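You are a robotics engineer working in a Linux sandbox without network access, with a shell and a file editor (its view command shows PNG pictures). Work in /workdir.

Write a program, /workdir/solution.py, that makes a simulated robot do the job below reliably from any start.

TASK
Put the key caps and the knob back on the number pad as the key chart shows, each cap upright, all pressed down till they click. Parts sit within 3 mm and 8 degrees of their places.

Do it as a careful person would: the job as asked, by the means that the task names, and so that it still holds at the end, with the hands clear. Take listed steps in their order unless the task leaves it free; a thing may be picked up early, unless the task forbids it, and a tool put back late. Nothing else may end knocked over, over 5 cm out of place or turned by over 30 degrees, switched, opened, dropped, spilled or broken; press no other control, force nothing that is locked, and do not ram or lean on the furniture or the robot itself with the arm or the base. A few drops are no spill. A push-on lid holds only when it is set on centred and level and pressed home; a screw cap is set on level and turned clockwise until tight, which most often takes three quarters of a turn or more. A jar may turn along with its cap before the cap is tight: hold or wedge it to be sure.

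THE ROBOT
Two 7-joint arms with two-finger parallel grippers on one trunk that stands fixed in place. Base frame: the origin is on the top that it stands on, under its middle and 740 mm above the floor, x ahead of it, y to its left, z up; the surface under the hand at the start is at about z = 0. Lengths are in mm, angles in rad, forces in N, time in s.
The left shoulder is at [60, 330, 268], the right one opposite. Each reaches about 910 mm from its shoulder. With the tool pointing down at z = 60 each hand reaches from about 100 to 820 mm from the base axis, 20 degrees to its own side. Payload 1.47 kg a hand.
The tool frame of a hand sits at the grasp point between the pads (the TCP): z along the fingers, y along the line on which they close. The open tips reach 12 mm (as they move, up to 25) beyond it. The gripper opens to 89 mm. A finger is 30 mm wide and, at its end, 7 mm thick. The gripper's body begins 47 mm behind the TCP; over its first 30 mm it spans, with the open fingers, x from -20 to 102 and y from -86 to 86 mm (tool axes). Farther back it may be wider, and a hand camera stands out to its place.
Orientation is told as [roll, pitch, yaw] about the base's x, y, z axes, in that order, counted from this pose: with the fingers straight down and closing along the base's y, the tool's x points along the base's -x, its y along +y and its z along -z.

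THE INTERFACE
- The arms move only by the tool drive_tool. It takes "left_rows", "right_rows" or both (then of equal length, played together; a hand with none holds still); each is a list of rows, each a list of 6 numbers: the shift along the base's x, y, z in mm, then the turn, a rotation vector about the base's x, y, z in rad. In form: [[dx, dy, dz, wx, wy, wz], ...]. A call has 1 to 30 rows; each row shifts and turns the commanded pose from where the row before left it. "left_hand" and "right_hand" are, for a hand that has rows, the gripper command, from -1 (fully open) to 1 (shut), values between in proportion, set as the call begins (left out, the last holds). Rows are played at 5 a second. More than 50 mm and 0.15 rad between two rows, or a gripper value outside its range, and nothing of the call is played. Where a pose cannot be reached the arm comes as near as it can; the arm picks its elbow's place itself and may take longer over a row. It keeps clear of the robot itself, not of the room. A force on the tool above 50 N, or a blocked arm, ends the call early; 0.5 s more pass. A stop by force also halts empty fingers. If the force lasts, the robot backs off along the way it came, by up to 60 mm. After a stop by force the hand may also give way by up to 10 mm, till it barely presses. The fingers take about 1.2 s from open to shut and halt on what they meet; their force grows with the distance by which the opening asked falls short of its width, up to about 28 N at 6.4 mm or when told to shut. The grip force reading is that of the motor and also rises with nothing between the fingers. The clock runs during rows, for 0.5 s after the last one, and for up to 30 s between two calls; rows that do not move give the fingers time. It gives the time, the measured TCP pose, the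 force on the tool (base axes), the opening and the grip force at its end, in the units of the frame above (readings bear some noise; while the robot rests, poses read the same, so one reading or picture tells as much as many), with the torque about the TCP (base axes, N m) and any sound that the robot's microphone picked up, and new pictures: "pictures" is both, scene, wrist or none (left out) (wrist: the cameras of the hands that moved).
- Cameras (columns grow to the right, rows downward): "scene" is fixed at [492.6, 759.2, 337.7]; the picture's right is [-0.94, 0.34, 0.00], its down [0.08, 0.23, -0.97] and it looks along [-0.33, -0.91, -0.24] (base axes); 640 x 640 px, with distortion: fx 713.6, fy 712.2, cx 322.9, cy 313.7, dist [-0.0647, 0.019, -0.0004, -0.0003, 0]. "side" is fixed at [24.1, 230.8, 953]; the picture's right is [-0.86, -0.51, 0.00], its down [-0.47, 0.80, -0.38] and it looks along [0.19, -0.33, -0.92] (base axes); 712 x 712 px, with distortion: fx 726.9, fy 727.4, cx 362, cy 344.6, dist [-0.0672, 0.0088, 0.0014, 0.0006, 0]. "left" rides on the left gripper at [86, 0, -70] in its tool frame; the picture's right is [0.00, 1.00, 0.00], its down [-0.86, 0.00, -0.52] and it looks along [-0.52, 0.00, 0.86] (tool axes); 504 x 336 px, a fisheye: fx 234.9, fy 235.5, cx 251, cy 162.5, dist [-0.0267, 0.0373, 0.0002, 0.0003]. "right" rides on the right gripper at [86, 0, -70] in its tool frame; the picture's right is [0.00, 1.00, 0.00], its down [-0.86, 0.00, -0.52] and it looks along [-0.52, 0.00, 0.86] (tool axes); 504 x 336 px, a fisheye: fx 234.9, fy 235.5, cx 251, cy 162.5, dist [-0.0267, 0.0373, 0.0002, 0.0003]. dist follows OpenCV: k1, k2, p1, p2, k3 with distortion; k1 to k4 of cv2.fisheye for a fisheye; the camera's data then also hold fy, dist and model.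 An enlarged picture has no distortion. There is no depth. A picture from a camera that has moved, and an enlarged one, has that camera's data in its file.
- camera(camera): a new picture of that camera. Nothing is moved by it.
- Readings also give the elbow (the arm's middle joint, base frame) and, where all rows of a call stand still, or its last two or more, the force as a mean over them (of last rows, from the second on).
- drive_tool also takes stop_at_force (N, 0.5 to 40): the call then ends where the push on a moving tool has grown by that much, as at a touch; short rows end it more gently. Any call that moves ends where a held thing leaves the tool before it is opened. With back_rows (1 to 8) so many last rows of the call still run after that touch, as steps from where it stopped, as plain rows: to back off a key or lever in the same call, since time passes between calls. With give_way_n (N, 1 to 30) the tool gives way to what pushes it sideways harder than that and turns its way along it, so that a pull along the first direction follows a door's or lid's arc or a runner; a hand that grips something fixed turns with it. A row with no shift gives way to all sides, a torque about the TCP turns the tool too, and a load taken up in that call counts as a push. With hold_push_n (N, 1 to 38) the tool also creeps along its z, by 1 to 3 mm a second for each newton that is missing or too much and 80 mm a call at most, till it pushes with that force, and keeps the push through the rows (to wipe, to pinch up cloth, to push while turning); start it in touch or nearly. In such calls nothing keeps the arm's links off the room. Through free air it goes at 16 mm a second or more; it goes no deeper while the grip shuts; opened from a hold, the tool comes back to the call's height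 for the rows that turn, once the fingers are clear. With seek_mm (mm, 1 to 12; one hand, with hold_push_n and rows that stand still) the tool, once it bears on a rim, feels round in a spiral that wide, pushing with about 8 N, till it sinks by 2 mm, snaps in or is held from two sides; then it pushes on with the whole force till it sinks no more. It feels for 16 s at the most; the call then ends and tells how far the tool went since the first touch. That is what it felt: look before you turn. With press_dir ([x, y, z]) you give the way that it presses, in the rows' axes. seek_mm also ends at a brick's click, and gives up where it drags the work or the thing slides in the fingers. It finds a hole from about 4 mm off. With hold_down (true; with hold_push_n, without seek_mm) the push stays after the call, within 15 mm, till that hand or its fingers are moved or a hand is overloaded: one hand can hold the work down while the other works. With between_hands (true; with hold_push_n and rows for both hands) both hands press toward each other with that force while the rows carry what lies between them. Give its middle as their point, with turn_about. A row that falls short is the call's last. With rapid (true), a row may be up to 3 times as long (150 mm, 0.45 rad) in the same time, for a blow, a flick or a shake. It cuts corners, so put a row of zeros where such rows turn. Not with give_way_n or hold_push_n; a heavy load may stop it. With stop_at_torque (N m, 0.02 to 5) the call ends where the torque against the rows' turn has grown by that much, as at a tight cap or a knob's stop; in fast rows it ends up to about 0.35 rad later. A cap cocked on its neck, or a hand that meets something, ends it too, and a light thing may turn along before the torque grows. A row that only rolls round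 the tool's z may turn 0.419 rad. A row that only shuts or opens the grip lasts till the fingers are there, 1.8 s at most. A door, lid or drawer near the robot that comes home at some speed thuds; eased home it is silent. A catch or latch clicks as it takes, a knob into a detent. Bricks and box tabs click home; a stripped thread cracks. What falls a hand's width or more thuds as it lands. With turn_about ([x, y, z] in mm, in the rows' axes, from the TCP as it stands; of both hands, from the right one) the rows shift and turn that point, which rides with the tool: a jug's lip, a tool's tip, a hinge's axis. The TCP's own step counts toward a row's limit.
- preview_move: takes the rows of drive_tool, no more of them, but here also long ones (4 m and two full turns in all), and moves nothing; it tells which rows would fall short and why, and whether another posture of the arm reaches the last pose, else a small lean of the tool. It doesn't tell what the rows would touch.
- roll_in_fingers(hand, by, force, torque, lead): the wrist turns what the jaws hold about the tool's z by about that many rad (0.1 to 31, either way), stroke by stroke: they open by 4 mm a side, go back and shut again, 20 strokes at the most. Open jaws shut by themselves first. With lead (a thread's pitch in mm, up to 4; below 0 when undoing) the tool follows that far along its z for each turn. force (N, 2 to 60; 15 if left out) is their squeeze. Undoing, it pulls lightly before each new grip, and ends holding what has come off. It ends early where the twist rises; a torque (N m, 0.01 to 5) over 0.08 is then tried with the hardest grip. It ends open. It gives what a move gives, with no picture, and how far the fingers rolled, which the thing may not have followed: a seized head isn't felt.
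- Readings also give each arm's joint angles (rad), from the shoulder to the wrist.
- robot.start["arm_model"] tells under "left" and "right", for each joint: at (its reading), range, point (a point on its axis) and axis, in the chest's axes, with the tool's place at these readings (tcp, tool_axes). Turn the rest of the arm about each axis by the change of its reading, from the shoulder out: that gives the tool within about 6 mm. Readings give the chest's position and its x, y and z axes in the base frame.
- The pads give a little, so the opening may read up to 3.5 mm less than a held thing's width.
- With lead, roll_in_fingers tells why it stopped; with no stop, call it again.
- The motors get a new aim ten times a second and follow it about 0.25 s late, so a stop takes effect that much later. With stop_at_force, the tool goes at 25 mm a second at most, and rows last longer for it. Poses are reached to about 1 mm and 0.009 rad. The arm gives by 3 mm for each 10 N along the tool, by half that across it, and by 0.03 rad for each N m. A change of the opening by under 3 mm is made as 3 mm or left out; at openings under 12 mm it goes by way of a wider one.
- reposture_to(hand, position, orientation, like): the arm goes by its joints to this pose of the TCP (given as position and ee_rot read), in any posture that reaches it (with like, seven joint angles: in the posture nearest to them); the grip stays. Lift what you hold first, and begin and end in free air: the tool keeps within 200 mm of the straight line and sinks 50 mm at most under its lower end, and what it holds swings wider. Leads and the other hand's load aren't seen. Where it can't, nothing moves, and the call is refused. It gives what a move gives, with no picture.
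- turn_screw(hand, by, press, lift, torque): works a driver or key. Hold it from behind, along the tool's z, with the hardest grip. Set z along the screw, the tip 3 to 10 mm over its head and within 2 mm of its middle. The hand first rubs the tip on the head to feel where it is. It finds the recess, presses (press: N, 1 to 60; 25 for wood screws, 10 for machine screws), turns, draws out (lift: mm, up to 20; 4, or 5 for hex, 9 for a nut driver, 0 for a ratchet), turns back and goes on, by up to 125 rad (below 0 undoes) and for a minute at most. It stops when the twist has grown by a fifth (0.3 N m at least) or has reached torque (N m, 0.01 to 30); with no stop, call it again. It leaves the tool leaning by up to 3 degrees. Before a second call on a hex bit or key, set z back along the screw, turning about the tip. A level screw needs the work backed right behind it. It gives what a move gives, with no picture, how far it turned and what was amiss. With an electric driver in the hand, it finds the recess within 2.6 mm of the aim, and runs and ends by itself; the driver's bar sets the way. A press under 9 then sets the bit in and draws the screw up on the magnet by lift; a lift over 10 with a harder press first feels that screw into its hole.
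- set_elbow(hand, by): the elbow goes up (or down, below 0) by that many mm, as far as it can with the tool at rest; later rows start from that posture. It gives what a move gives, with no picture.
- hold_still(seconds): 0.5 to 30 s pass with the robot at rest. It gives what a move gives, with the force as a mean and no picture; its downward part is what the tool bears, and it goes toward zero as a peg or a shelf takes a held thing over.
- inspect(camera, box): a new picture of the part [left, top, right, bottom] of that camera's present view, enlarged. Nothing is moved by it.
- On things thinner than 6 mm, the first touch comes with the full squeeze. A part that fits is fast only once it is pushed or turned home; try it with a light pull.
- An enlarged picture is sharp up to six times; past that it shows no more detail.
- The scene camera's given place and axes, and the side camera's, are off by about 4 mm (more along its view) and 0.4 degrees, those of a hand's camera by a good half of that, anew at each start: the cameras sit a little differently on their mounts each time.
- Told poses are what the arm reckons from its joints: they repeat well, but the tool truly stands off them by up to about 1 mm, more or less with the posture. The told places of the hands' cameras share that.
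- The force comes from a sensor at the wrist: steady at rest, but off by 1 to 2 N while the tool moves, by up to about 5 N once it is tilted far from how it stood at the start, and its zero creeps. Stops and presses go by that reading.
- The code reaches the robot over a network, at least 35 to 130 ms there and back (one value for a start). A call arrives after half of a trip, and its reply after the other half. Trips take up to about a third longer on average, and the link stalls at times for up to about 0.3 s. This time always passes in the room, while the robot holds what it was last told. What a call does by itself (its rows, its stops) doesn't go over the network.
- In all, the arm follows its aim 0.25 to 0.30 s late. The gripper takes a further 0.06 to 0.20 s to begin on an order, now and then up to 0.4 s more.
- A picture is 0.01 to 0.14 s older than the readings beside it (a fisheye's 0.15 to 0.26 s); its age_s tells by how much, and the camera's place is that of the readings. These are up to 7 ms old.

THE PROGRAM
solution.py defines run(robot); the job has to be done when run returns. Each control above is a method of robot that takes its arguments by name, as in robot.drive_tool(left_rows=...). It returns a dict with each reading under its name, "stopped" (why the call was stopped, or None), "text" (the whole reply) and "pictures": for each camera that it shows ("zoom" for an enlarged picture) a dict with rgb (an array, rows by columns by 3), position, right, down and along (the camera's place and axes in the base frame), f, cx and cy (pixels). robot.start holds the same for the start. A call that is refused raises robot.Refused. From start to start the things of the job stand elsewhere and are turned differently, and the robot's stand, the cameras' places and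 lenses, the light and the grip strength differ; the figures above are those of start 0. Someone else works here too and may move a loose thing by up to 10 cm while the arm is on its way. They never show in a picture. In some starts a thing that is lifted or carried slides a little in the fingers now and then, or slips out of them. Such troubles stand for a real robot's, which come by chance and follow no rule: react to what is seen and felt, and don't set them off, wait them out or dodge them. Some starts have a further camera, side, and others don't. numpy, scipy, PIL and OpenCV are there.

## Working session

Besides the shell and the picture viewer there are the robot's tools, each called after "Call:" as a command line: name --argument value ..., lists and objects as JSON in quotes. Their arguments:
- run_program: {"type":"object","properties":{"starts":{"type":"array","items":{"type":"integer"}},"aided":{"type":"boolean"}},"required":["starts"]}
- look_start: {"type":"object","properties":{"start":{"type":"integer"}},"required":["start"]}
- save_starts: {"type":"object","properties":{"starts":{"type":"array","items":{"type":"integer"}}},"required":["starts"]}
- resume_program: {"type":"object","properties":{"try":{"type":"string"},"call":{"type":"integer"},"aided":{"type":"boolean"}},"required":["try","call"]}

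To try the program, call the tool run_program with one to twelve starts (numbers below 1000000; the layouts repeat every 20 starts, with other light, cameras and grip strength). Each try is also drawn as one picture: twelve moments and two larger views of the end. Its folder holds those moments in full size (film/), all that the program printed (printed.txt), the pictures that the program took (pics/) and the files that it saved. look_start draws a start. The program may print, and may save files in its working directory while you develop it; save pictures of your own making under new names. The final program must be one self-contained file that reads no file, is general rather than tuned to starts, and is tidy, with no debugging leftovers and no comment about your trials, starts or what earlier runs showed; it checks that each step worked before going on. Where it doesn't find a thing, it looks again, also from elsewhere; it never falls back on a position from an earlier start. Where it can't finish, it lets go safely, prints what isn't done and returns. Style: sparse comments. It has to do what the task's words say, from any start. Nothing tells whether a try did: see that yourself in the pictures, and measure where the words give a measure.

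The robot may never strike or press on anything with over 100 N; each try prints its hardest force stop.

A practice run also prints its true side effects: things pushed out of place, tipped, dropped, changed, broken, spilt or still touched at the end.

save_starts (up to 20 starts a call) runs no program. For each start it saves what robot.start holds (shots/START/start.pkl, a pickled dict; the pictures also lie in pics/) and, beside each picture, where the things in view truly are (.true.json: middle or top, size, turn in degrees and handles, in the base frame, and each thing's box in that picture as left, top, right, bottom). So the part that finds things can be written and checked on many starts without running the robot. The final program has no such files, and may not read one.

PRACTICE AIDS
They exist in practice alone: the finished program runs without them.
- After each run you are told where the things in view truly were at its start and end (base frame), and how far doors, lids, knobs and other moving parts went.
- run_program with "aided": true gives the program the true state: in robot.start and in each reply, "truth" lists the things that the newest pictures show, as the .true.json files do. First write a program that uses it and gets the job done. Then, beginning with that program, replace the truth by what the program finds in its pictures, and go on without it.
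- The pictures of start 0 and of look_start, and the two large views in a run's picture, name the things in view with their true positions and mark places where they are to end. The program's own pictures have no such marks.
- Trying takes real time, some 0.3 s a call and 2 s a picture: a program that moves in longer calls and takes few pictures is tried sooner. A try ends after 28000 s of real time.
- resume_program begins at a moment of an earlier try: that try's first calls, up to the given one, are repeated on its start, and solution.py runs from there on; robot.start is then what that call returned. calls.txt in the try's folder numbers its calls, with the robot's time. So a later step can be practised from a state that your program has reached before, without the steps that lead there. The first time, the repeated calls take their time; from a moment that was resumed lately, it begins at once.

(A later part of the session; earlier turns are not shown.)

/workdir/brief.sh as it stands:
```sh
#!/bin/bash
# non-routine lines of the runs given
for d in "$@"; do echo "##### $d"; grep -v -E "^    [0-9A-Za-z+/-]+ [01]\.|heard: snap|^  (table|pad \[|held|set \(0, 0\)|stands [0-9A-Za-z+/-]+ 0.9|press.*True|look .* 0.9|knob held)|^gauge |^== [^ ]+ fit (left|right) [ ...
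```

Call:
run_program --starts '[0,4,5,8]'

```text
start 0: the program ran to its end; ended at 1045 s after 689 calls; force stops 0; side effects: none; picture: runs/017_start0/film.png
truly, at the start (base frame, mm): number pad middle [274.0, 2.0, 15.0], turned -90.0 degrees; volume knob middle [426.0, -72.0, 9.0], turned 124.0 degrees; key cap middle [373.0, -105.0, 7.0], turned -57.0 degrees; key cap middle [212.0, -107.0, 7.0], turned -91.0 degrees; key cap middle [313.0, 157.0, 7.0], turned 164.0 degrees; key cap middle [367.0, 191.0, 7.0], turned -114.0 degrees; key cap middle [358.0, -172.0, 7.0], turned -174.0 degrees; key cap middle [142.0, -123.0, 7.0], turned 11.0 degrees; key cap middle [275.0, 159.0, 7.0], turned 172.0 degrees; key cap middle [164.0, -8.0, 7.0], turned -62.0 degrees; long key cap middle [419.0, -154.0, 7.0], turned -93.0 degrees; key cap middle [76.0, 69.0, 7.0], turned 100.0 degrees; key cap middle [194.0, -188.0, 7.0], turned 11.0 degrees; key cap middle [241.0, 233.0, 7.0], turned -177.0 degrees; key cap middle [382.0, 22.0, 7.0], turned 172.0 degrees; key cap middle [109.0, 12.0, 7.0], turned -156.0 degrees
truly, at the end (base frame, mm): number pad middle [274.0, 2.0, 15.0], turned -90.0 degrees; volume knob middle [426.0, -72.0, 9.0], turned 124.0 degrees; key cap middle [328.0, 31.0, 25.0], turned -89.0 degrees; key cap middle [306.0, 31.0, 25.0], turned -86.0 degrees; key cap middle [313.0, 157.0, 7.0], turned 164.0 degrees; key cap middle [367.0, 191.0, 7.0], turned -114.0 degrees; key cap middle [306.0, -26.0, 25.0], turned -89.0 degrees; key cap middle [287.0, 31.0, 25.0], turned -90.0 degrees; key cap middle [275.0, 159.0, 7.0], turned 172.0 degrees; key cap middle [164.0, -8.0, 7.0], turned -62.0 degrees; long key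 cap middle [278.0, -26.0, 25.0], turned -90.0 degrees; key cap middle [297.0, -9.0, 25.0], turned -90.0 degrees; key cap middle [194.0, -188.0, 7.0], turned 11.0 degrees; key cap middle [241.0, 233.0, 7.0], turned -177.0 degrees; key cap middle [382.0, 22.0, 7.0], turned 172.0 degrees; key cap middle [109.0, 12.0, 7.0], turned -156.0 degrees
Stopped: no camera gets over the pad Traceback (most recent call last):
  File "solution.py", line 1585, in run
    job.review()
    ~~~~~~~~~~^^
  File "solution.py", line 1506, in review
    view = self.overlook(self.pad_middle)
  File "solution.py", line 1030, in overlook
    raise Trouble('no camera gets over the pad')
<run_path>.Trouble: no camera gets over the pad

Seated: 5 not ['/', 'x', '8', '9', '4', '5', '6', '1', '2', '3', 'Del', 'Enter', '0', 'knob'] drops 5

start 4: the program ran to its end; ended at 1625 s after 977 calls; force stops 0; side effects: none; picture: runs/017_start4/film.png
truly, at the start (base frame, mm): number pad middle [272.0, -16.0, 15.0], turned -85.0 degrees; volume knob middle [382.0, -13.0, 9.0], turned -168.0 degrees; key cap middle [380.0, -128.0, 7.0], turned -116.0 degrees; key cap middle [252.0, -111.0, 7.0], turned -39.0 degrees; key cap middle [397.0, 100.0, 7.0], turned -157.0 degrees; key cap middle [358.0, 260.0, 7.0], turned -74.0 degrees; key cap middle [386.0, -203.0, 7.0], turned 169.0 degrees; key cap middle [222.0, -164.0, 7.0], turned 4.0 degrees; key cap middle [198.0, 102.0, 7.0], turned -148.0 degrees; key cap middle [384.0, 51.0, 7.0], turned -97.0 degrees; long key cap middle [396.0, -253.0, 7.0], turned -80.0 degrees; key cap middle [101.0, 144.0, 7.0], turned 49.0 degrees; key cap middle [394.0, -53.0, 7.0], turned 2.0 degrees; key cap middle [154.0, 191.0, 7.0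], turned -43.0 degrees; key cap middle [291.0, 72.0, 7.0], turned -95.0 degrees; key cap middle [299.0, 147.0, 7.0], turned -163.0 degrees
truly, at the end (base frame, mm): number pad middle [272.0, -16.0, 15.0], turned -85.0 degrees; volume knob middle [328.0, -40.0, 27.0], turned -164.0 degrees; key cap middle [380.0, -128.0, 7.0], turned -116.0 degrees; key cap middle [252.0, -117.0, 7.0], turned -30.0 degrees; key cap middle [302.0, -4.0, 25.0], turned -85.0 degrees; key cap middle [358.0, 260.0, 7.0], turned -74.0 degrees; key cap middle [386.0, -203.0, 7.0], turned 169.0 degrees; key cap middle [282.0, 13.0, 25.0], turned -85.0 degrees; key cap middle [198.0, 102.0, 7.0], turned -148.0 degrees; key cap middle [285.0, -24.0, 25.0], turned -85.0 degrees; long key cap middle [396.0, -253.0, 7.0], turned -80.0 degrees; key cap middle [101.0, 144.0, 7.0], turned 49.0 degrees; key cap middle [394.0, -53.0, 7.0], turned 2.0 degrees; key cap middle [154.0, 191.0, 7.0], turned -43.0 degrees; key cap middle [291.0, 72.0, 7.0], turned -95.0 degrees; key cap middle [299.0, 147.0, 7.0], turned -163.0 degrees
Seated: 6 not ['Esc', 'Num', 'x', '-', '8', '4', '5', '6', '1', '2', '3', '+', 'Enter'] drops 6

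start 5: the program ran to its end; ended at 1690 s after 1121 calls; force stops 0; side effects: none; picture: runs/017_start5/film.png
truly, at the start (base frame, mm): number pad middle [274.0, 91.0, 15.0], turned -110.0 degrees; volume knob middle [387.0, -75.0, 9.0], turned -166.0 degrees; key cap middle [399.0, 56.0, 7.0], turned -128.0 degrees; key cap middle [160.0, 96.0, 7.0], turned -76.0 degrees; key cap middle [394.0, 215.0, 7.0], turned 109.0 degrees; key cap middle [293.0, 233.0, 7.0], turned -81.0 degrees; key cap middle [349.0, -74.0, 7.0], turned -152.0 degrees; key cap middle [163.0, -24.0, 7.0], turned -9.0 degrees; key cap middle [340.0, 247.0, 7.0], turned 170.0 degrees; key cap middle [255.0, 217.0, 7.0], turned -46.0 degrees; long key cap middle [365.0, -127.0, 7.0], turned -71.0 degrees; key cap middle [49.0, 204.0, 7.0], turned 95.0 degrees; key cap middle [233.0, -52.0, 7.0], turned -18.0 degrees; key cap middle [146.0, 227.0, 7.0], turned -18.0 degrees; key cap middle [318.0, 190.0, 7.0], turned 94.0 degrees; key cap middle [153.0, 168.0, 7.0], turned 71.0 degrees
truly, at the end (base frame, mm): number pad middle [274.0, 91.0, 15.0], turned -110.0 degrees; volume knob middle [342.0, 37.0, 8.0], turned 106.0 degrees; key cap middle [334.0, 100.0, 25.0], turned -110.0 degrees; key cap middle [160.0, 96.0, 7.0], turned -76.0 degrees; key cap middle [307.0, 90.0, 25.0], turned -110.0 degrees; key cap middle [300.0, 72.0, 25.0], turned -111.0 degrees; key cap middle [349.0, -74.0, 7.0], turned -152.0 degrees; key cap middle [163.0, -24.0, 7.0], turned -9.0 degrees; key cap middle [340.0, 247.0, 7.0], turned 170.0 degrees; key cap middle [283.0, 78.0, 25.0], turned -109.0 degrees; long key cap middle [365.0, -127.0, 7.0], turned -71.0 degrees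; key cap middle [49.0, 204.0, 7.0], turned 95.0 degrees; key cap middle [271.0, 102.0, 25.0], turned -109.0 degrees; key cap middle [146.0, 227.0, 7.0], turned -18.0 degrees; key cap middle [317.0, 200.0, 7.0], turned 72.0 degrees; key cap middle [153.0, 168.0, 7.0], turned 71.0 degrees
Seated: 6 not ['Num', '-', '7', '8', '4', '6', '1', '2', 'Del', '+', 'Enter', '0', 'knob'] drops 9

start 8: the program ran to its end; ended at 448 s after 295 calls; force stops 0; side effects: none; picture: runs/017_start8/film.png
truly, at the start (base frame, mm): number pad middle [336.0, 6.0, 15.0], turned -95.0 degrees; volume knob middle [338.0, -119.0, 9.0], turned 88.0 degrees; key cap middle [376.0, -85.0, 7.0], turned 16.0 degrees; key cap middle [262.0, -118.0, 7.0], turned -87.0 degrees; key cap middle [352.0, 140.0, 7.0], turned 149.0 degrees; key cap middle [428.0, 198.0, 7.0], turned -106.0 degrees; key cap middle [409.0, -164.0, 7.0], turned -166.0 degrees; key cap middle [288.0, -228.0, 7.0], turned -19.0 degrees; key cap middle [291.0, 146.0, 7.0], turned 177.0 degrees; key cap middle [220.0, 51.0, 7.0], turned -71.0 degrees; long key cap middle [402.0, -279.0, 7.0], turned -36.0 degrees; key cap middle [222.0, 195.0, 7.0], turned -137.0 degrees; key cap middle [310.0, -165.0, 7.0], turned -37.0 degrees; key cap middle [364.0, 225.0, 7.0], turned 122.0 degrees; key cap middle [442.0, 54.0, 7.0], turned -98.0 degrees; key cap middle [327.0, 95.0, 7.0], turned -167.0 degrees
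truly, at the end (base frame, mm): number pad middle [336.0, 6.0, 15.0], turned -95.0 degrees; volume knob middle [338.0, -119.0, 9.0], turned 88.0 degrees; key cap middle [376.0, -85.0, 7.0], turned 16.0 degrees; key cap middle [262.0, -118.0, 7.0], turned -87.0 degrees; key cap middle [352.0, 140.0, 7.0], turned 149.0 degrees; key cap middle [366.0, -7.0, 25.0], turned -95.0 degrees; key cap middle [409.0, -164.0, 7.0], turned -166.0 degrees; key cap middle [288.0, -228.0, 7.0], turned -19.0 degrees; key cap middle [291.0, 146.0, 7.0], turned 177.0 degrees; key cap middle [220.0, 51.0, 7.0], turned -71.0 degrees; long key cap middle [402.0, -279.0, 7.0], turned -36.0 degrees; key cap middle [332.0, 35.0, 25.0], turned -96.0 degrees; key cap middle [310.0, -165.0, 7.0], turned -37.0 degrees; key cap middle [364.0, 225.0, 7.0], turned 122.0 degrees; key cap middle [442.0, 54.0, 7.0], turned -98.0 degrees; key cap middle [327.0, 95.0, 7.0], turned -167.0 degrees
Stopped: no camera gets over the pad Traceback (most recent call last):
  File "solution.py", line 1488, in finish
    method(hand, name, *how)
    ~~~~~~^^^^^^^^^^^^^^^^^^
  File "solution.py", line 1426, in fit
    self.pick(hand, name, posture, quarters)
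    ~~~~~~~~~^^^^^^^^^^^^^^^^^^^^^^^^^^^^^^^
  File "solution.py", line 1273, in pick
    self.travel(hand, posture)
    ~~~~~~~~~~~^^^^^^^^^^^^^^^
  File "solution.py", line 863, in travel
    raise Trouble('there is no free way for the arm')
<run_path>.Trouble: there is no free way for the arm

During handling of the above exception, another exception occurred:

Traceback (most recent call last):
  File "solution.py", line 1583, in run
    job.finish(name)
    ~~~~~~~~~~^^^^^^
  File "solution.py", line 1496, in finish
    self.find_pad()
    ~~~~~~~~~~~~~^^
  File "solution.py", line 1050, in find_pad
    if not any(self.fit_outline() for _ in self.looks(self.pad_middle)):
           ~~~^^^^^^^^^^^^^^^^^^^^^^^^^^^^^^^^^^^^^^^^^^^^^^^^^^^^^^^^^
  File "solution.py", line 1050, in <genexpr>
    if not any(self.fit_outline() for _ in self.looks(self.pad_middle)):
               ~~~~~~~~~~~~~~~~^^
  File "solution.py", line 1038, in fit_outline
    view, table = self.overlook(outline[0]), self.active.table
                  ~~~~~~~~~~~~~^^^^^^^^^^^^
  File "solution.py", line 1030, in overlook
    raise Trouble('no camera gets over the pad')
<run_path>.Trouble: no camera gets over the pad

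Seated: 2 not ['Esc', 'Num', '/', '-', '7', '8', '9', '5', '6', '1', '2', '3', 'Del', '+', 'Enter', '0', 'knob'] drops 2
```

```bash
cd /workdir; ls runs/017_start8; W=200 ./brief.sh runs/017_start8 | head -70
```

```text
calls.txt
film
film.png
log.txt
pics
printed.txt
solution.py
##### runs/017_start8
chart 0.923 [474.88 85.18 -1.51 0.5 1.15] wall -586.0
read 0.964 []
found 18 missing [] [('c', 368, 303), ('c', 277, 365), ('c', 280, 301), ('c', 356, 298), ('c', 289, 370), ('c', 265, 360), ('c', 268, 296), ('c', 379, 310), ('c', 266, 373), ('c', 269, 309), ('c', 252
outline 0.922 [336. 2. 14.] 1.48
pad [10, 18] [329.92 3.95 0.31 -1.67]
gauged [-1.45 0.5 0.1 ] [329.56 5.85 0. -1.66]
gauged [ 2.38 0.73 -6.92] [329.97 6.45 0. -1.67]
 set (1.2, 0) [-1.07 -0.21 24.2 ] True [-0.37 -0.01 19.7 ] home 21.704 [0. 0.2 0.8]
FORCED DROP 4 1.0 0.4
TROUBLE 4 forced drop [347.7 15.8 78.8] 24.7
outline 0.899 [336. 6. 14.] 1.48
pad [8, 17] [329.32 6.63 -0.46 -1.67]
 shape 4 [341. 318. 14.] 4 0.488 [364.53 305. 13.97] tilt 80.579
 shape 4 [355. 320. 14.] 4 0.483 [369.85 304.73 14.21] tilt 102.875
 shape 4 [288. 322. 14.] 4 0.428 [291.26 301.12 15.61] tilt 86.539
 shape 4 [335.49 6.05 25. ] 4 0.58 [351.6 33.45 26.59] tilt 3.904
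 shape 4 [351.6 33.45 26.59] 4 0.749 [351.37 33.42 26.39] tilt 1.13
 reads 4 0.994
== 4 shift right 22.83 [ 0.89 0.1 0. 2.19 -0. 0.86 -0.52] [351.64 33.55 48.05] 18.0 225.5
 took 16.3 18.0 [-0.54 0.25 -0.15] [-0.12 0.57 21.51]
 put down 4 0.0 0.0 [0.2 0.67 0.42] [200.26 -19.3 7.09] tilt 1.161
FORCED DROP Del 0.8 0.4
TROUBLE Del forced drop [286.8 1.5 80.4] 24.5
outline 0.902 [336. 6. 14.] 1.48
pad [8, 17] [329.84 7.14 0.12 -1.67]
 no view from [-75.76 -3.1 176.8 ]
 no view from [-75.76 -3.1 176.8 ]
 shape Del [-4. 46. 14.] 3 0.467 [ 1.72 22.88 7.43] tilt 165.848
 no view from [ 65.76 6.1 176.8 ]
 no view from [-55.1 28.76 176.8 ]
 no view from [-55.1 28.76 176.8 ]
 no view from [-77.76 -92.1 176.8 ]
 no view from [-77.76 -92.1 176.8 ]
 shape Del [ -6. -43. 14.] 2 0.369 [ -9.18 -25.96 9.62] tilt 146.964
 no view from [ 54.76 99.1 176.8 ]
 refused left [ 1.85 -0.8 0.06 2.4 0.04 1.54 1.89] [ 1.15 -0.88 0.9 2.91 0.78 1.04 1.36]
 refused left [ 1.85 -0.8 0.06 2.4 0.04 1.54 1.89] [ 1.15 -0.88 0.9 2.91 0.78 1.04 1.36]
 refused left [ 1.85 -0.8 0.06 2.4 0.04 1.54 1.89] [ 1.15 -0.88 0.9 2.91 0.78 1.04 1.36]
 no view from [ 32.1 -21.76 176.8 ]
 shape Del [-17. 50. 14.] 3 0.438 [-42.99 21.6 15.01] tilt 69.904
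 no view from [ 52.76 4.1 176.8 ]
 no view from [ 52.76 4.1 176.8 ]
 no view from [-68.1 26.76 176.8 ]
 no view from [-68.1 26.76 176.8 ]
 no view from [-90.76 -94.1 176.8 ]
 no view from [-90.76 -94.1 176.8 ]
 no view from [ 30.1 -116.76 176.8 ]
 no view from [ 30.1 -116.76 176.8 ]
 no view from [436.87 75.55 253.8 ]
 no view from [436.87 75.55 253.8 ]
 no view from [267.01 107.41 253.8 ]
 no view from [267.01 107.41 253.8 ]
 no view from [235.16 -62.45 253.8 ]
 no view from [235.16 -62.45 253.8 ]
 no view from [405.01 -94.31 253.8 ]
 no view from [405.01 -94.31 253.8 ]
 no view from [310. 300. 400.]
 no view from [310. 100. 400.]
 no view from [ 310. -100. 400.]
 no view from [ 310. -300. 400.]
 no view from [436.87 75.55 253.8 ]
 no view from [436.87 75.55 253.8 ]
 no view from [267.01 107.41 253.8 ]
 no view from [267.01 107.41 253.8 ]
 no view from [235.16 -62.45 253.8 ]
 no view from [235.16 -62.45 253.8 ]
 no view from [405.01 -94.31 253.8 ]
 no view from [405.01 -94.31 253.8 ]
 no view from [350. 300. 440.]
```

```bash
cd /workdir && sed -n '/shape Del \[-17/,+45p' runs/017_start8/log.txt | cut -c1-150 | uniq -c | head -40; W=170 ./brief.sh runs/017_start0 | grep -v "no view" | head -70
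```

```text
      1   shape Del [-17.  50.  14.] 3 0.438 [-42.99  21.6   15.01] tilt 69.904
      1    no view from [ 52.76   4.1  176.8 ]
      1    route 2 -30.62 15
      1    route 3 -31.827 15
      1    route 4 -31.827 15
      1    route 3 -35.816 15
      1    route 2 -55.42 15
      1    route 3 -55.42 15
      1    route 1 -57.794 15
      1    route 2 -58.099 15
      1    route 2 -30.62 15
      1    route 3 -31.827 15
      1    route 4 -31.827 15
      1    route 3 -35.816 15
      1    route 2 -55.42 15
      1    route 3 -55.42 15
      1    route 1 -57.794 15
      1    route 2 -58.099 15
      1    route 2 -30.62 15
      1    route 3 -31.827 15
      1    route 4 -31.827 15
      1    route 3 -35.816 15
      1    route 2 -55.42 15
      1    route 3 -55.42 15
      1    route 1 -57.794 15
      1    route 2 -58.099 15
      1    route 2 -30.62 15
      1    route 3 -31.827 15
      1    route 4 -31.827 15
      1    route 3 -35.816 15
      1    route 2 -55.42 15
      1    route 3 -55.42 15
      1    route 1 -57.794 15
      1    route 2 -58.099 15
      1    route 2 -30.62 15
      1    route 3 -31.827 15
      1    route 4 -31.827 15
      1    route 3 -35.816 15
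      1    route 2 -55.42 15
      1    route 3 -55.42 15
##### runs/017_start0
chart 0.923 [472.92 9.26 -1.6 0.51 5. ] wall -588.0
read 0.957 []
found 18 missing [] [('c', 200, 308), ('c', 199, 362), ('c', 201, 295), ('c', 198, 375), ('c', 316, 305), ('c', 225, 367), ('c', 237, 372), ('c', 305, 298), ('c', 213, 36
outline 0.928 [276. 0. 14.] 1.6
pad [10, 18] [269.89 2.03 1.38 -1.56]
gauged [-1.46 0.94 1.74] [269.11 1.82 0. -1.56]
gauged [ 1.1 -0.81 -1.58] [267.74 3. 0. -1.56]
 ['stopped in row 6 (right hand): the arm was blocked (forearm on something outside); the commanded pose is now the measure'] [ 343.8 -130.1 77.9]
FORCED DROP - 0.3 0.8
TROUBLE - forced drop [ 336.4 -106.6 77.8] 24.8
outline 0.905 [274. 4. 14.] 1.6
pad [10, 18] [267.55 2.31 -0.58 -1.56]
 shape - [ 243. -134. 14.] 4 0.768 [ 242.43 -134.19 7.96] tilt 96.393
== - shift left 32.866 [ 1.29 0.36 0. 1.86 -0.2 1.1 -0.7 ] [ 236.14 -144.93 29.43] 18.362 45.0
 took 17.6 18.362 [-0.04 -0.27 0.87] [-6.75 0.09 24.8 ]
 put down - 1.0 0.001 [-0.39 -0.74 0.01] [ 289.56 -140.76 10.22] tilt 24.718
FORCED DROP 7 0.3 0.8
TROUBLE 7 forced drop [203.4 -60. 79.6] 24.8
outline 0.906 [278. 4. 14.] 1.6
pad [8, 18] [270.25 1.86 0.33 -1.56]
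 shape 7 [200. -97. 14.] 4 0.686 [199.03 -97.77 7.17] tilt 173.992
== 7 shift left 50.19 [ 2.09 -0.16 -0.9 2.62 -0.85 0.25 -2.2 ] [194.74 -90.72 32.77] 21.798 253.0
 took 17.6 21.798 [-0.24 -0.98 0.23] [ 4.45 0.72 26.54]
 refused left [ 1.98 -0.07 -0.8 2.63 -0.81 0.15 -2.21] [ 0.98 0.31 0. 2.81 -0.21 -0.97 0.01]
 put down 7 1.0 0.011 [ 0.1 0.07 -0.32] [ 290.05 -109.95 15.7 ] tilt 97.571
 shape 7 [ 294. -109. 14.] 4 0.669 [ 293.74 -108.3 7.89] tilt 92.899
== 7 shift right 30.443 [ 0.73 -0.34 0. 2.72 0. 0.77 1.85] [ 297.27 -115.48 26.89] 18.075 122.4
 took 17.3 18.075 [-0.27 0.08 -0.39] [-7.77 -0.21 18.62]
 put down 7 1.0 6.325 [-0.49 0.52 1.01] [ 319.59 -154.51 11.93] tilt 35.374
FORCED DROP 7 0.9 0.4
TROUBLE 7 forced drop [287.3 37.3 79.5] 24.8
outline 0.91 [274. 4. 14.] 1.6
pad [7, 16] [267.95 3.12 -0.87 -1.56]
 refused left [ 1.83 -0.78 0.06 2.39 0.04 1.53 1.87] [ 1.12 -0.85 0.9 2.9 0.76 1.02 1.34]
 refused left [ 1.83 -0.78 0.06 2.39 0.04 1.53 1.87] [ 1.12 -0.85 0.9 2.9 0.76 1.02 1.34]
 refused left [ 1.83 -0.78 0.06 2.39 0.04 1.53 1.87] [ 1.12 -0.85 0.9 2.9 0.76 1.02 1.34]
 refused left [ 1.94 -0.73 0.07 2.36 0.04 1.51 2.38] [ 1.22 -0.76 0.9 2.86 0.72 0.96 1.89]
 refused left [ 1.94 -0.73 0.07 2.36 0.04 1.51 2.37] [ 1.22 -0.76 0.9 2.86 0.72 0.96 1.89]
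 refused left [ 1.94 -0.73 0.07 2.36 0.04 1.51 2.37] [ 1.22 -0.76 0.9 2.86 0.72 0.96 1.89]
 refused left [ 1.7 -0.54 0.5 2.85 0.34 0.8 2.29] [ 1.46 -0.8 0.45 2.33 0.31 1.56 2.17]
 shape 7 [-13. 43. 14.] 3 0.478 [-11.94 40.09 11.07] tilt 60.715
 shape 7 [274.15 3.18 25. ] 4 0.712 [264.96 22.9 27. ] tilt 114.548
 shape 7 [264.96 22.9 27. ] 4 0.678 [264.92 22.87 27.43] tilt 112.591
== 7 shift left 47.037 [ 0.98 -0.21 0. 2.53 0. 0.83 2.22] [264.92 22.87 48.53] 20.637 461.2
 took 14.0 20.637 [ 0.08 -0.77 0.17] [ 0.7 -0.33 21.27]
 put down 7 0.5 0.03 [ 0.09 -0.23 -2.28] [ 290.11 -110.18 11.56] tilt 109.566
 shape 7 [ 293. -108. 14.] 4 0.66 [ 294.63 -109.81 7.09] tilt 96.019
== 7 shift right 36.472 [ 0.88 -0.17 0. 2.53 -0.2 0.98 -0.62] [293.88 -97.38 29.43] 18.167 405.4
 took 17.6 18.167 [ 0.12 -0.32 0.37] [-6.18 -0.04 25. ]
 refused right [ 0.87 -0.14 0.01 2.54 -0.2 0.94 -0.62] [ 1.87 0.19 -0.9 1.78 -0.44 2.06 2.45]
 refused right [ 0.9 -0.39 0.05 2.13 0.02 1.4 -0.63] [ 1.84 0.57 -0.9 2.06 -0.17 1.52 2.48]
 refused right [ 0.9 -0.39 0.05 2.13 0.02 1.4 -0.63] [ 1.84 0.57 -0.9 2.06 -0.17 1.52 2.48]
TROUBLE 7 there is no free way for the arm [269.8 -32.7 330.2] 17.6
 refused right [ 0.9 -0.39 0.05 2.13 0.02 1.4 -0.63] [ 2.02 0.35 -0.9 2.29 -0.47 1.35 2.51]
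 refused right [ 0.9 -0.39 0.05 2.13 0.02 1.4 -0.63] [ 1.2 -0.08 0. 2.03 -0.68 1.94 2.38]
 refused right [ 0.9 -0.39 0.05 2.13 0.02 1.4 -0.63] [ 2.02 0.35 -0.9 2.29 -0.47 1.35 2.51]
outline 0.9 [274. 2. 14.] 1.6
pad [8, 18] [267.76 2.34 -1.09 -1.56]
 shape 7 [ -3. -41. 14.] 2 0.46 [24.43 -8.23 12.17] tilt 15.649
 shape 7 [-16. -43. 14.] 2 0.38 [ -7.42 -26.31 11.42] tilt 150.185
 refused right [ 1.05 -0.99 0.89 2.94 0.81 1.12 0.44] [ 1.19 -0.71 0.9 2.84 0.69 0.93 1.89]
 refused right [ 1.05 -0.99 0.89 2.94 0.81 1.12 0.44] [ 1.19 -0.71 0.9 2.84 0.69 0.93 1.89]
 shape 7 [-29. -43. 14.] 2 0.54 [-26.39 -34.82 7.27] tilt 90.023
 shape 7 [273.96 2.4 25. ] 2 0.777 [271.1 -39.02 24.42] tilt 79.71
 shape 7 [271.1 -39.02 24.42] 4 0.777 [270.99 -39.11 23.64] tilt 80.081
== 7 shift right 44.514 [ 1.08 0.06 0. 2.22 -0.23 1.27 -0.41] [270.95 -38.05 47.47] 18.146 650.6
 took 17.6 18.146 [0.25 0.55 0.23] [ 8.95 -0.22 22.39]
 put down 7 0.5 0.064 [-0.22 -0.21 -0.37] [ 289.81 -110.25 13.29] tilt 25.994
FORCED DROP Esc 0.6 0.0
```

```bash
cd /workdir && W=150 ./brief.sh runs/017_start4 | grep -v -E "no view|^outline|^pad \[|^gauged|^chart|^read" | head -120
```

```text
##### runs/017_start4
 refused right [ 1.36 -0.64 -0.81 2.21 -0.45 1.42 -2.41] [ 1.8 0. -1.9 0.95 0. 2.19 -1.5 ]
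found 18 missing [] [('c', 367, 310), ('c', 277, 372), ('c', 280, 307), ('c', 356, 303), ('c', 265, 377), ('c', 289, 377), ('c', 380, 309), ('c', 266,
FORCED DROP Del 0.3 0.4
TROUBLE Del forced drop [307.4 82.3 79.8] 24.8
 shape Del [396. 133. 14.] 4 0.744 [395.98 132.63 7.64] tilt 93.222
== Del shift right 39.275 [ 0.96 0.45 0. 1.75 -0. 0.94 -1.27] [391.13 138.99 26.6 ] 14.897 103.4
 took 14.0 14.897 [0.27 0.11 0.3 ] [-7.88 -0.27 19.28]
 put down Del 0.0 0.0 [-0.36 0.62 -1.71] [334.71 100.63 7.91] tilt 92.994
 shape Del [334. 100. 14.] 4 0.685 [333.86 99.96 7.27] tilt 93.34
== Del shift left 31.883 [ 0.69 -0.18 0. 2.57 -0. 0.75 0.3 ] [341.25 96.88 26.5 ] 18.063 44.5
 took 17.6 18.063 [-0.35 0.02 0.3 ] [-7.75 -0.06 19.5 ]
 put down Del 1.0 6.299 [ 0.3 0.21 -1.17] [335.33 100.18 9.84] tilt 36.274
FORCED DROP Del 0.8 0.4
TROUBLE Del forced drop [233.8 -20.6 79.8] 24.8
FORCED DROP 0 0.3 0.8
TROUBLE 0 forced drop [183.1 -90.8 80.6] 24.8
 shape 0 [ 78. -145. 14.] 4 0.645 [ 72.06 -144.23 7.42] tilt 97.744
== 0 shift left 34.641 [ 0.67 0.25 0.9 2.17 -0.27 0.83 0.07] [ 72.06 -144.23 25.7 ] 37.36 326.9
 took 36.8 37.36 [ 0.24 -0.07 1.4 ] [-0. 0.25 19.68]
 put down 0 0.0 0.0 [-0.6 0.15 -3.34] [ 169.36 -109.89 7.32] tilt 97.743
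 shape 0 [ 170. -109. 14.] 4 0.623 [ 171.07 -109.35 5.45] tilt 96.639
== 0 shift left 35.979 [ 1.32 0.1 0. 2.26 0. 0.79 -1.81] [ 171.07 -109.35 25.7 ] 37.382 371.3
 took 36.8 37.382 [ 0.23 -0.25 0.5 ] [ 0.25 0.25 20.75]
 put down 0 0.0 0.0 [ 0.23 0.67 -4.8 ] [ 170.19 -109.31 5.75] tilt 96.696
 shape 0 [ 172. -109. 14.] 4 0.588 [ 171.13 -108.8 5.8 ] tilt 97.807
== 0 shift left 40.258 [1.23 0.21 0. 2.08 0.22 1.03 0.72] [ 175.29 -110.5 28.63] 37.737 417.3
 took 36.4 37.737 [-0.29 -0.2 0.17] [ 1.55 -0.33 23.35]
 refused left [1.21 0.23 0.03 2.1 0.22 0.99 0.71] [ 0.54 0.6 0.45 1.8 0.55 1.45 -2.4 ]
 put down 0 1.0 1.35 [-0.18 0.57 -0.18] [ 169.8 -109.4 14.83] tilt 26.016
== 0 shift right 29.224 [ 0.81 -0.33 0. 2.69 0.34 1.14 0.58] [ 182.07 -107.47 29.83] 37.2 159.0
 took 35.6 37.2 [ 0.39 -0.12 -0.27] [ 2.31 -0.15 23.93]
 put down 0 -0.45 0.003 [ 0.07 -0.34 0.08] [ 170.12 -110.31 7.34] tilt 0.077
FORCED DROP Enter 0.3 0.8
TROUBLE Enter forced drop [ 296.4 -188.5 79.7] 24.8
 shape Enter [ 206. -188. 14.] 4 0.619 [ 204.48 -188.79 7.46] tilt 98.368
== Enter shift left 28.142 [ 1.3 0.35 0. 1.91 0. 0.88 -0.04] [ 204.48 -188.79 25.71] 37.223 578.1
 took 36.8 37.223 [-0.58 -0.61 0.39] [-0.45 -0.71 18.64]
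 put down Enter 0.0 0.0 [-0.65 -0.11 -2.75] [ 154.35 -110.15 7.56] tilt 98.368
 shape Enter [ 154. -108. 14.] 4 0.666 [ 153.56 -108.66 7.47] tilt 96.723
== Enter shift left 33.096 [ 1.36 0.08 0. 2.28 0. 0.78 -1.79] [ 153.56 -108.66 25.69] 37.429 627.8
 took 36.8 37.429 [ 0.94 -0.14 0.21] [ 0.98 0.19 18.43]
 put down Enter 0.0 0.0 [ 0.26 0.37 -3.25] [ 155.31 -109.63 7.27] tilt 96.952
 shape Enter [ 155. -108. 14.] 4 0.697 [ 154.95 -108.2 7.62] tilt 96.424
== Enter shift left 37.576 [1.36 0.08 0. 2.28 0. 0.78 0.56] [ 154.95 -108.2 25.83] 37.33 674.0
 took 36.4 37.33 [ 0.75 -0. 0.37] [-0.58 0.54 18.57]
 put down Enter 0.0 0.0 [-0.53 0.61 -2.43] [ 154.42 -109.39 7.83] tilt 96.138
 shape Enter [ 155. -109. 14.] 4 0.662 [ 154.33 -108.62 7.87] tilt 96.149
== Enter shift right 34.209 [ 1.1 -0.43 0. 2.75 0.09 1.07 0.26] [ 157.5 -105.43 28.65] 37.448 495.0
 took 36.4 37.448 [-0.5 0.83 -0.05] [ 0.56 0.92 21.26]
 put down Enter -0.25 0.0 [ 0.24 0.29 -2.05] [ 155.19 -109.72 8.27] tilt 96.149
 shape Enter [ 152. -109. 14.] 4 0.675 [ 153.36 -109.63 7.04] tilt 96.566
== Enter shift right 37.338 [ 1.17 -0.43 0. 2.74 -0. 1.08 -0.01] [ 155.08 -105.47 28.66] 37.311 780.9
 took 36.4 37.311 [0.12 0.37 0.64] [ 0.79 0.04 22.77]
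 put down Enter -0.25 0.0 [ 0.28 0.39 -3.21] [ 155.25 -109.67 6.95] tilt 96.451
 shape Enter [ 153. -109. 14.] 4 0.653 [ 153.95 -109.25 6.95] tilt 96.357
== Enter shift right 42.988 [ 1.17 -0.42 0. 2.74 -0.01 1.08 -0.02] [ 155.62 -105.07 28.65] 37.431 835.5
 took 36.8 37.431 [0.08 0.17 1.05] [ 1.04 -0.08 23.2 ]
 put down Enter -0.25 0.0 [-0.09 -0.34 -3.28] [ 154.91 -110.41 6.98] tilt 96.071
 shape Enter [ 153. -110. 14.] 4 0.673 [ 153.95 -110.27 7.16] tilt 96.611
== Enter shift right 47.106 [ 1.17 -0.43 0. 2.74 -0. 1.08 -0.01] [ 155.69 -106.12 28.66] 37.383 891.4
 took 36.4 37.383 [-0.79 0.42 -0.26] [ 0.77 0.81 21.72]
 put down Enter -0.25 0.0 [ 0.28 0.72 -3.11] [ 155.33 -109.26 7.06] tilt 96.611
 shape Enter [ 152. -109. 14.] 4 0.675 [ 153.4 -108.93 7.13] tilt 96.831
== Enter shift left 50.002 [ 1.31 -0.03 0. 2.47 0.31 0.53 -0.93] [ 155.22 -104.81 28.67] 37.265 728.4
 took 36.8 37.265 [-0.52 -0.29 0.43] [-1.48 -0.32 22.29]
 put down Enter 0.25 0.038 [ 0.61 -0.14 -3.44] [ 155.59 -110.13 6.74] tilt 96.659
 shape Enter [ 155. -109. 14.] 4 0.626 [ 155.17 -109.13 7.44] tilt 98.61
== Enter shift left 51.12 [ 1.36 0.08 0. 2.27 0. 0.78 -2.17] [ 155.17 -109.13 25.7 ] 37.3 1003.4
 took 36.8 37.3 [ 0.13 -0.37 0.3 ] [ 0.3 0.33 18.56]
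 put down Enter 0.0 0.0 [ 0.55 0.19 -2.76] [ 155.55 -109.81 7.64] tilt 98.496
 shape Enter [ 156. -109. 14.] 4 0.666 [ 155.19 -108.7 7.86] tilt 96.938
== Enter shift left 54.769 [ 1.36 0.08 0. 2.28 0. 0.78 -2.17] [ 155.19 -108.7 26.07] 37.226 1052.7
 took 36.8 37.226 [-0.29 -0.1 0.53] [-0.2 0.26 18.74]
 put down Enter 0.0 0.0 [-0.08 -0.32 -2.28] [ 154.92 -110.32 7.96] tilt 97.053
 shape Enter [ 154. -109. 14.] 4 0.689 [ 154.02 -109.7 8.16] tilt 95.224
== Enter shift right 58.074 [ 0.11 -0.75 0.9 2.74 0.69 1.28 0.08] [ 158.18 -108.01 28.65] 37.406 954.9
 took 36.8 37.406 [0.22 0.31 0.75] [ 0.57 0.16 21.77]
 put down Enter -0.25 0.0 [ 0.09 -0.23 -1.74] [ 155.08 -110.25 8.37] tilt 95.11
FORCED DROP / 0.9 0.8
TROUBLE / forced drop [294.8 -11.1 80.4] 24.8
 shape / [ -5. -42. 14.] 2 0.389 [-13.18 -27.41 10.91] tilt 146.235
 reposture off [ 1.64 0.01 0. 1.74 -0. 1.39 -1.89] [ 2.28 0.01 -0.64 1.74 0.01 1.4 -1.9 ]
 shape / [-5. 46. 14.] 3 0.466 [-3.4 45.81 9.85] tilt 115.357
 shape / [ 541. -317. 14.] 3 0.334 [ 567.58 -304.55 13.79] tilt 87.739
 shape / [270.75 -16.17 25. ] 4 0.66 [324.65 -21.24 21.17] tilt 2.059
 shape / [324.65 -21.24 21.17] 4 0.676 [325.07 -20.77 20.55] tilt 0.606
 reads / 0.997
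== / shift right 30.87 [ 0.91 0.12 0. 2.13 -0.08 1.13 -0.26] [329.27 -8.75 45.1 ] 18.0 1318.3
 took 15.6 18.0 [0.13 0.25 0. ] [-6.32 0.06 26.93]
 put down / -0.25 0.004 [ 0.3 -0.08 -0.69] [350.25 99.87 6.71] tilt 0.779
TROUBLE / the grip missed [348.1 100.6 38.7] 12.8
== / fit right 10.662 [ 0.98 0.29 0. 2.03 -0. 0.82 -1.4 ] 3 1385.3
FORCED DROP 7 0.6 0.8
TROUBLE 7 forced drop [262.1 -29.9 79.8] 24.8
== 7 shift left 42.799 [ 1.1 -0.07 0. 2.61 -0.79 0.15 0.98] [241.78 -87.26 33.11] 21.92 1464.2
 took 16.4 21.92 [ 0.54 -0.29 -0.02] [-11.16 0.23 23.63]
 refused left [ 0.98 -0.01 0.1 2.59 -0.96 0.12 1.14] [ 1.11 0.44 0. 1.77 0.48 1.21 -2.26]
 put down 7 0.5 0.045 [ 0.06 0.33 -0.01] [ 199.98 -169.71 7.41] tilt 0.25
 shape knob [382. -12. 14.] 4 0.735 [382.77 -12.94 8.99] tilt 2.608
Seated: 6 not ['Esc', 'Num', 'x', '-', '8', '4', '5', '6', '1', '2', '3', '+', 'Enter'] drops 6
```

```bash
cd /workdir && W=150 ./brief.sh runs/017_start5 | grep -v -E "no view|^outline|^pad \[|^gauged|^chart|^read|^ took" | head -90; W=150 ./brief.sh runs/017_start0 | grep -v -E "no view|^outline|^pad \[" | sed -n '56,90p'
```

```text
##### runs/017_start5
found 18 missing [] [('c', 292, 403), ('c', 317, 401), ('c', 315, 45), ('y', 388, -76)]
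FORCED DROP 5 1.0 0.8
TROUBLE 5 forced drop [276.8 127. 78.9] 24.8
 shape 5 [402. 200. 14.] 4 0.681 [401.92 199.23 6.52] tilt 93.976
== 5 shift right 41.759 [ 0.99 0.63 0. 1.47 -0. 1.04 -1.08] [405.72 192.19 26.46] 15.104 112.4
 put down 5 0.0 0.0 [-0.05 0.51 -3.03] [259.97 -19.53 6.83] tilt 94.148
 shape 5 [260. -19. 14.] 4 0.72 [260.16 -18.57 6.94] tilt 93.965
== 5 shift left 31.248 [ 1.17 -0.06 0. 2.45 -0.36 0.79 -1.32] [255.83 -20.4 29.43] 18.008 39.8
 put down 5 1.0 8.55 [-0.55 0.28 0.37] [259.46 -19.72 15.46] tilt 22.517
FORCED DROP Esc 1.0 0.8
TROUBLE Esc forced drop [316.2 111.1 80.1] 24.8
 shape Esc [317. 412. 14.] 4 0.505 [314.83 402.88 12.55] tilt 111.042
 shape Esc [292. 416. 14.] 4 0.484 [315.86 404.65 11.33] tilt 95.335
 shape Esc [305. 418. 14.] 4 0.508 [311.9 403.09 12.71] tilt 97.63
 shape Esc [325. 423. 14.] 4 0.497 [311.31 402.82 11.88] tilt 98.659
 shape Esc [234. 420. 14.] 4 0.432 [240.49 403.22 12.56] tilt 89.805
 refused right [ 1.49 -0. -1.59 0.95 -0. 2.19 -1.5 ] [ 1.35 0.91 0. 1.03 -0. 1.2 -1.4 ]
 refused right [ 0.41 -0.43 0.43 2.13 0.18 1.42 -1.57] [ 1.35 0.91 0. 1.03 -0. 1.2 -1.4 ]
 refused right [ 0.42 -0.43 0.43 2.12 0.18 1.42 -1.58] [ 1.35 0.91 0. 1.03 -0. 1.2 -1.4 ]
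 shape Esc [206. 422. 14.] 4 0.382 [209.14 411. 14.96] tilt 80.827
 refused left [ 1.7 -0.84 0.04 2.42 0.03 1.56 0.94] [ 1.45 -0.78 0.45 2.32 0.31 1.55 2.17]
 refused left [ 1.7 -0.84 0.04 2.42 0.03 1.56 0.94] [ 1.45 -0.78 0.45 2.32 0.31 1.55 2.17]
 shape Esc [-13. 38. 14.] 2 0.513 [-5.69 59.17 15.42] tilt 80.395
 refused left [ 2.3 -0.94 -0.86 2.93 -0.77 1.09 0.55] [ 1.15 -0.79 0.9 2.87 0.73 0.98 1.41]
 shape Esc [-26. 37. 14.] 2 0.505 [-11.83 58.51 15.36] tilt 85.244
 reposture off [-0.1 -0. 0. 0.96 0. 2.19 -1.5 ] [ 1.6 0.02 -1.73 0.95 0.02 2.19 -1.51]
 shape Esc [ -3. -36. 14.] 2 0.37 [-13.08 -29.25 12.17] tilt 144.218
== Esc shift right 31.685 [ 1.16 0.48 0. 1.79 -0.59 0.69 -1.76] [361.11 220.37 31.48] 18.0 468.3
 put down Esc -0.45 0.007 [ 0.24 0.57 -0.05] [260.25 -19.51 7.33] tilt 0.103
FORCED DROP Esc 0.3 0.0
TROUBLE Esc forced drop [295.2 37.2 79.7] 24.8
 shape Esc [277. 25. 14.] 4 0.728 [276.75 26.22 6.65] tilt 174.718
== Esc shift left 52.601 [ 1.17 0.07 0. 2.26 -0.37 1.14 -0.64] [270.1 12.25 31.93] 18.006 451.1
 put down Esc 1.0 8.899 [ 0.18 0.53 -3.25] [260.14 -19.49 7.83] tilt 101.963
 shape Esc [261. -18. 14.] 4 0.708 [262.01 -19.27 7.26] tilt 94.932
== Esc shift left 33.099 [ 1.18 -0.06 0. 2.44 -0.35 0.79 -1.31] [250.52 -24.07 29.43] 18.026 611.1
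 put down Esc 1.0 2.7 [ 0.12 0.11 -1.18] [245.06 -19.84 9.59] tilt 22.911
FORCED DROP / 0.9 0.8
TROUBLE / forced drop [302.3 82.1 80.2] 24.8
 shape / [380. 104. 14.] 4 0.671 [380.78 103. 8.44] tilt 95.815
== / shift right 30.227 [ 0.93 0.35 0. 1.91 -0. 0.89 -1.75] [380.78 103. 27.44] 18.013 558.4
 put down / 0.0 0.0 [ 0.35 0.81 -1.49] [260.43 -19.19 8.64] tilt 96.043
 shape / [259. -16. 14.] 4 0.711 [259.3 -17.06 6.94] tilt 95.148
== / shift left 33.298 [ 1.05 -0.07 0. 2.45 -0. 0.76 -0.11] [259.3 -17.06 26.5 ] 18.087 747.6
 put down / 0.0 0.0 [-0.67 -0.81 -4.02] [259.32 -20.77 6.44] tilt 95.148
 shape / [260. -23. 14.] 4 0.721 [260.1 -22.85 8.06] tilt 95.124
== / shift left 32.559 [ 1.06 -0.05 0. 2.43 -0. 0.76 -0.11] [260.1 -22.85 27.06] 18.123 847.3
 put down / 0.0 0.0 [ 0.38 -0.04 -2.69] [260.37 -20.11 7.76] tilt 95.238
 shape / [262. -20. 14.] 4 0.678 [261.29 -18.82 6.98] tilt 90.105
== / shift right 35.03 [ 1. -0.16 0. 2.55 -0. 0.75 -1.36] [261.29 -18.82 26.5 ] 18.044 802.6
 put down / 1.0 6.326 [ 0.06 0.71 -0.37] [260.03 -19.32 15.62] tilt 32.638
FORCED DROP / 1.0 0.8
TROUBLE / forced drop [314.9 111.8 80.5] 24.8
== / shift right 43.467 [ 0.9 0.18 0. 2.15 -0. 0.81 -2.23] [360.48 47.28 26.48] 21.92 967.5
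 put down / 0.0 0.0 [ 0.63 0.4 -0.05] [275.65 -34.52 7.44] tilt 0.229
 ['stopped in row 4 (right hand): the held thing left the tool; the commanded pose is now the measured one'] [271.4 134.1 80. ]
TROUBLE 9 it slipped out of the fingers [271.4 134.1 80. ] 11.9
 shape 9 [324. 177. 14.] 4 0.691 [323.63 177.21 7.82] tilt 94.645
== 9 shift right 43.506 [ 0.86 0.44 0. 2.47 -0.58 -0.8 0.15] [320.01 161.63 29.01] 18.464 1090.1
 refused right [ 0.81 0.49 0.06 2.46 -0.53 -0.83 0.08] [ 1.03 -0.11 0. 1.84 -0.04 1.66 -0.15]
 refused right [ 0.81 0.49 0.06 2.46 -0.53 -0.83 0.08] [ 0.39 -0.44 0.45 2.13 0.19 1.42 -0.01]
 refused right [ 0.81 0.49 0.06 2.46 -0.53 -0.83 0.08] [ 1.14 -0.18 0. 2.3 1.35 0.17 -1.46]
TROUBLE 9 there is no free way for the arm [319.8 161.3 110. ] 17.6
 put down 9 -0.25 0.008 [ 0.09 0.01 -1.27] [260.04 -19.97 9.22] tilt 22.859
FORCED DROP x 0.8 0.8
TROUBLE x forced drop [299.7 80.6 80. ] 24.8
 shape x [297. 189. 14.] 4 0.606 [294.58 189.3 5.99] tilt 96.053
== x shift right 38.543 [ 1.16 0.43 0. 1.79 -0. 0.92 -2.24] [286.85 187.27 26.47] 15.649 1223.3
 put down x 0.0 0.0 [ 0.72 0.35 -4.65] [260.72 -19.73 5.57] tilt 95.996
 shape x [262. -18. 14.] 4 0.703 [261.5 -18.28 6.4 ] tilt 95.336
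== x shift left 31.236 [ 1.11 0.1 0. 2.21 -0.13 1.06 -0.38] [261.53 -22.98 29.43] 18.047 900.8
 put down x 1.0 8.375 [ 0.05 0.19 -0.51] [260.03 -19.83 15.17] tilt 23.716
== 3 fit left 13.012 [ 1.35 -0.39 0. 2.8 -0. 0.74 1.08] 3 1362.4
FORCED DROP 3 0.8 0.8
TROUBLE 3 forced drop [244.6 89.7 80.8] 24.3
 shape 3 [237. 412. 14.] 4 0.404 [230.54 410.08 13.78] tilt 141.11
 shape 3 [289. 417. 14.] 4 0.49 [304.19 402.4 11.76] tilt 94.611
 shape 3 [314. 413. 14.] 4 0.5 [315.92 403.68 14.41] tilt 90.009
 shape 3 [245. 203. 14.] 4 0.697 [245.42 204.46 7.48] tilt 92.691
== 3 shift right 30.648 [ 1.25 0.44 0. 1.78 -0. 0.93 -1.23] [239.09 209.35 26.5 ] 18.076 1284.0
 put down 3 1.0 2.7 [-0.71 0.25 -0.88] [244.35 -19.8 10.45] tilt 35.452
 shape knob [387. -74. 14.] 4 0.787 [386.98 -73.79 7.6 ] tilt 1.352
FORCED DROP knob 0.9 0.4
TROUBLE knob forced drop [309.6 54.3 79.2] 25.7
 shape knob [344. 39. 14.] 4 0.868 [343.27 39.32 8.35] tilt 92.397
== knob shift right 74.606 [ 0.68 0.17 0. 2.18 0.62 0.96 -2.09] [354.78 28.03 33.55] 21.515 1642.2
TROUBLE knob the grip missed [357.3 28.7 35.9] 7.3
 shape knob [342. 38. 14.] 4 0.823 [341.9 37.68 6.03] tilt 88.058
no plan knob [341.9 37.68 6.03]
 shape 7 [271.1 -39.02 24.42] 4 0.777 [270.99 -39.11 23.64] tilt 80.081
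== 7 shift right 44.514 [ 1.08 0.06 0. 2.22 -0.23 1.27 -0.41] [270.95 -38.05 47.47] 18.146 650.6
 took 17.6 18.146 [0.25 0.55 0.23] [ 8.95 -0.22 22.39]
 put down 7 0.5 0.064 [-0.22 -0.21 -0.37] [ 289.81 -110.25 13.29] tilt 25.994
FORCED DROP Esc 0.6 0.0
TROUBLE Esc forced drop [339.1 1.3 79.4] 24.8
== 4 shift right 36.687 [ 1.58 0.27 0. 1.98 -0.08 1.33 -0.14] [74.16 76.56 30.53] 18.0 804.3
 took 16.0 18.0 [-0.12 0.67 0.93] [ 2.59 -0.02 25.92]
 put down 4 -0.45 0.002 [-0.74 1.19 0.09] [ 259.29 -108.76 7.02] tilt 0.126
FORCED DROP 4 0.6 0.8
TROUBLE 4 forced drop [265.3 -1.1 80. ] 24.8
 shape 4 [-1. 45. 14.] 3 0.471 [ 7.36 18.4 6.59] tilt 8.362
 shape 4 [-14. -45. 14.] 3 0.355 [ -3.1 -24.82 8.65] tilt 152.105
 shape 4 [-14. 49. 14.] 3 0.434 [-28.82 16.61 6.98] tilt 160.902
 refused left [ 1.72 -0.48 0.47 2.82 0.3 0.77 0.35] [ 2.15 -0.64 0. 2.32 -0. 1.47 0.58]
Stopped: no camera gets over the pad Traceback (most recent call last):
 File "solution.py", line 1585, in run
 job.review()
 ~~~~~~~~~~^^
 File "solution.py", line 1506, in review
 view = self.overlook(self.pad_middle)
 File "solution.py", line 1030, in overlook
 raise Trouble('no camera gets over the pad')
<run_path>.Trouble: no camera gets over the pad

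Seated: 5 not ['/', 'x', '8', '9', '4', '5', '6', '1', '2', '3', 'Del', 'Enter', '0', 'knob'] drops 5
```

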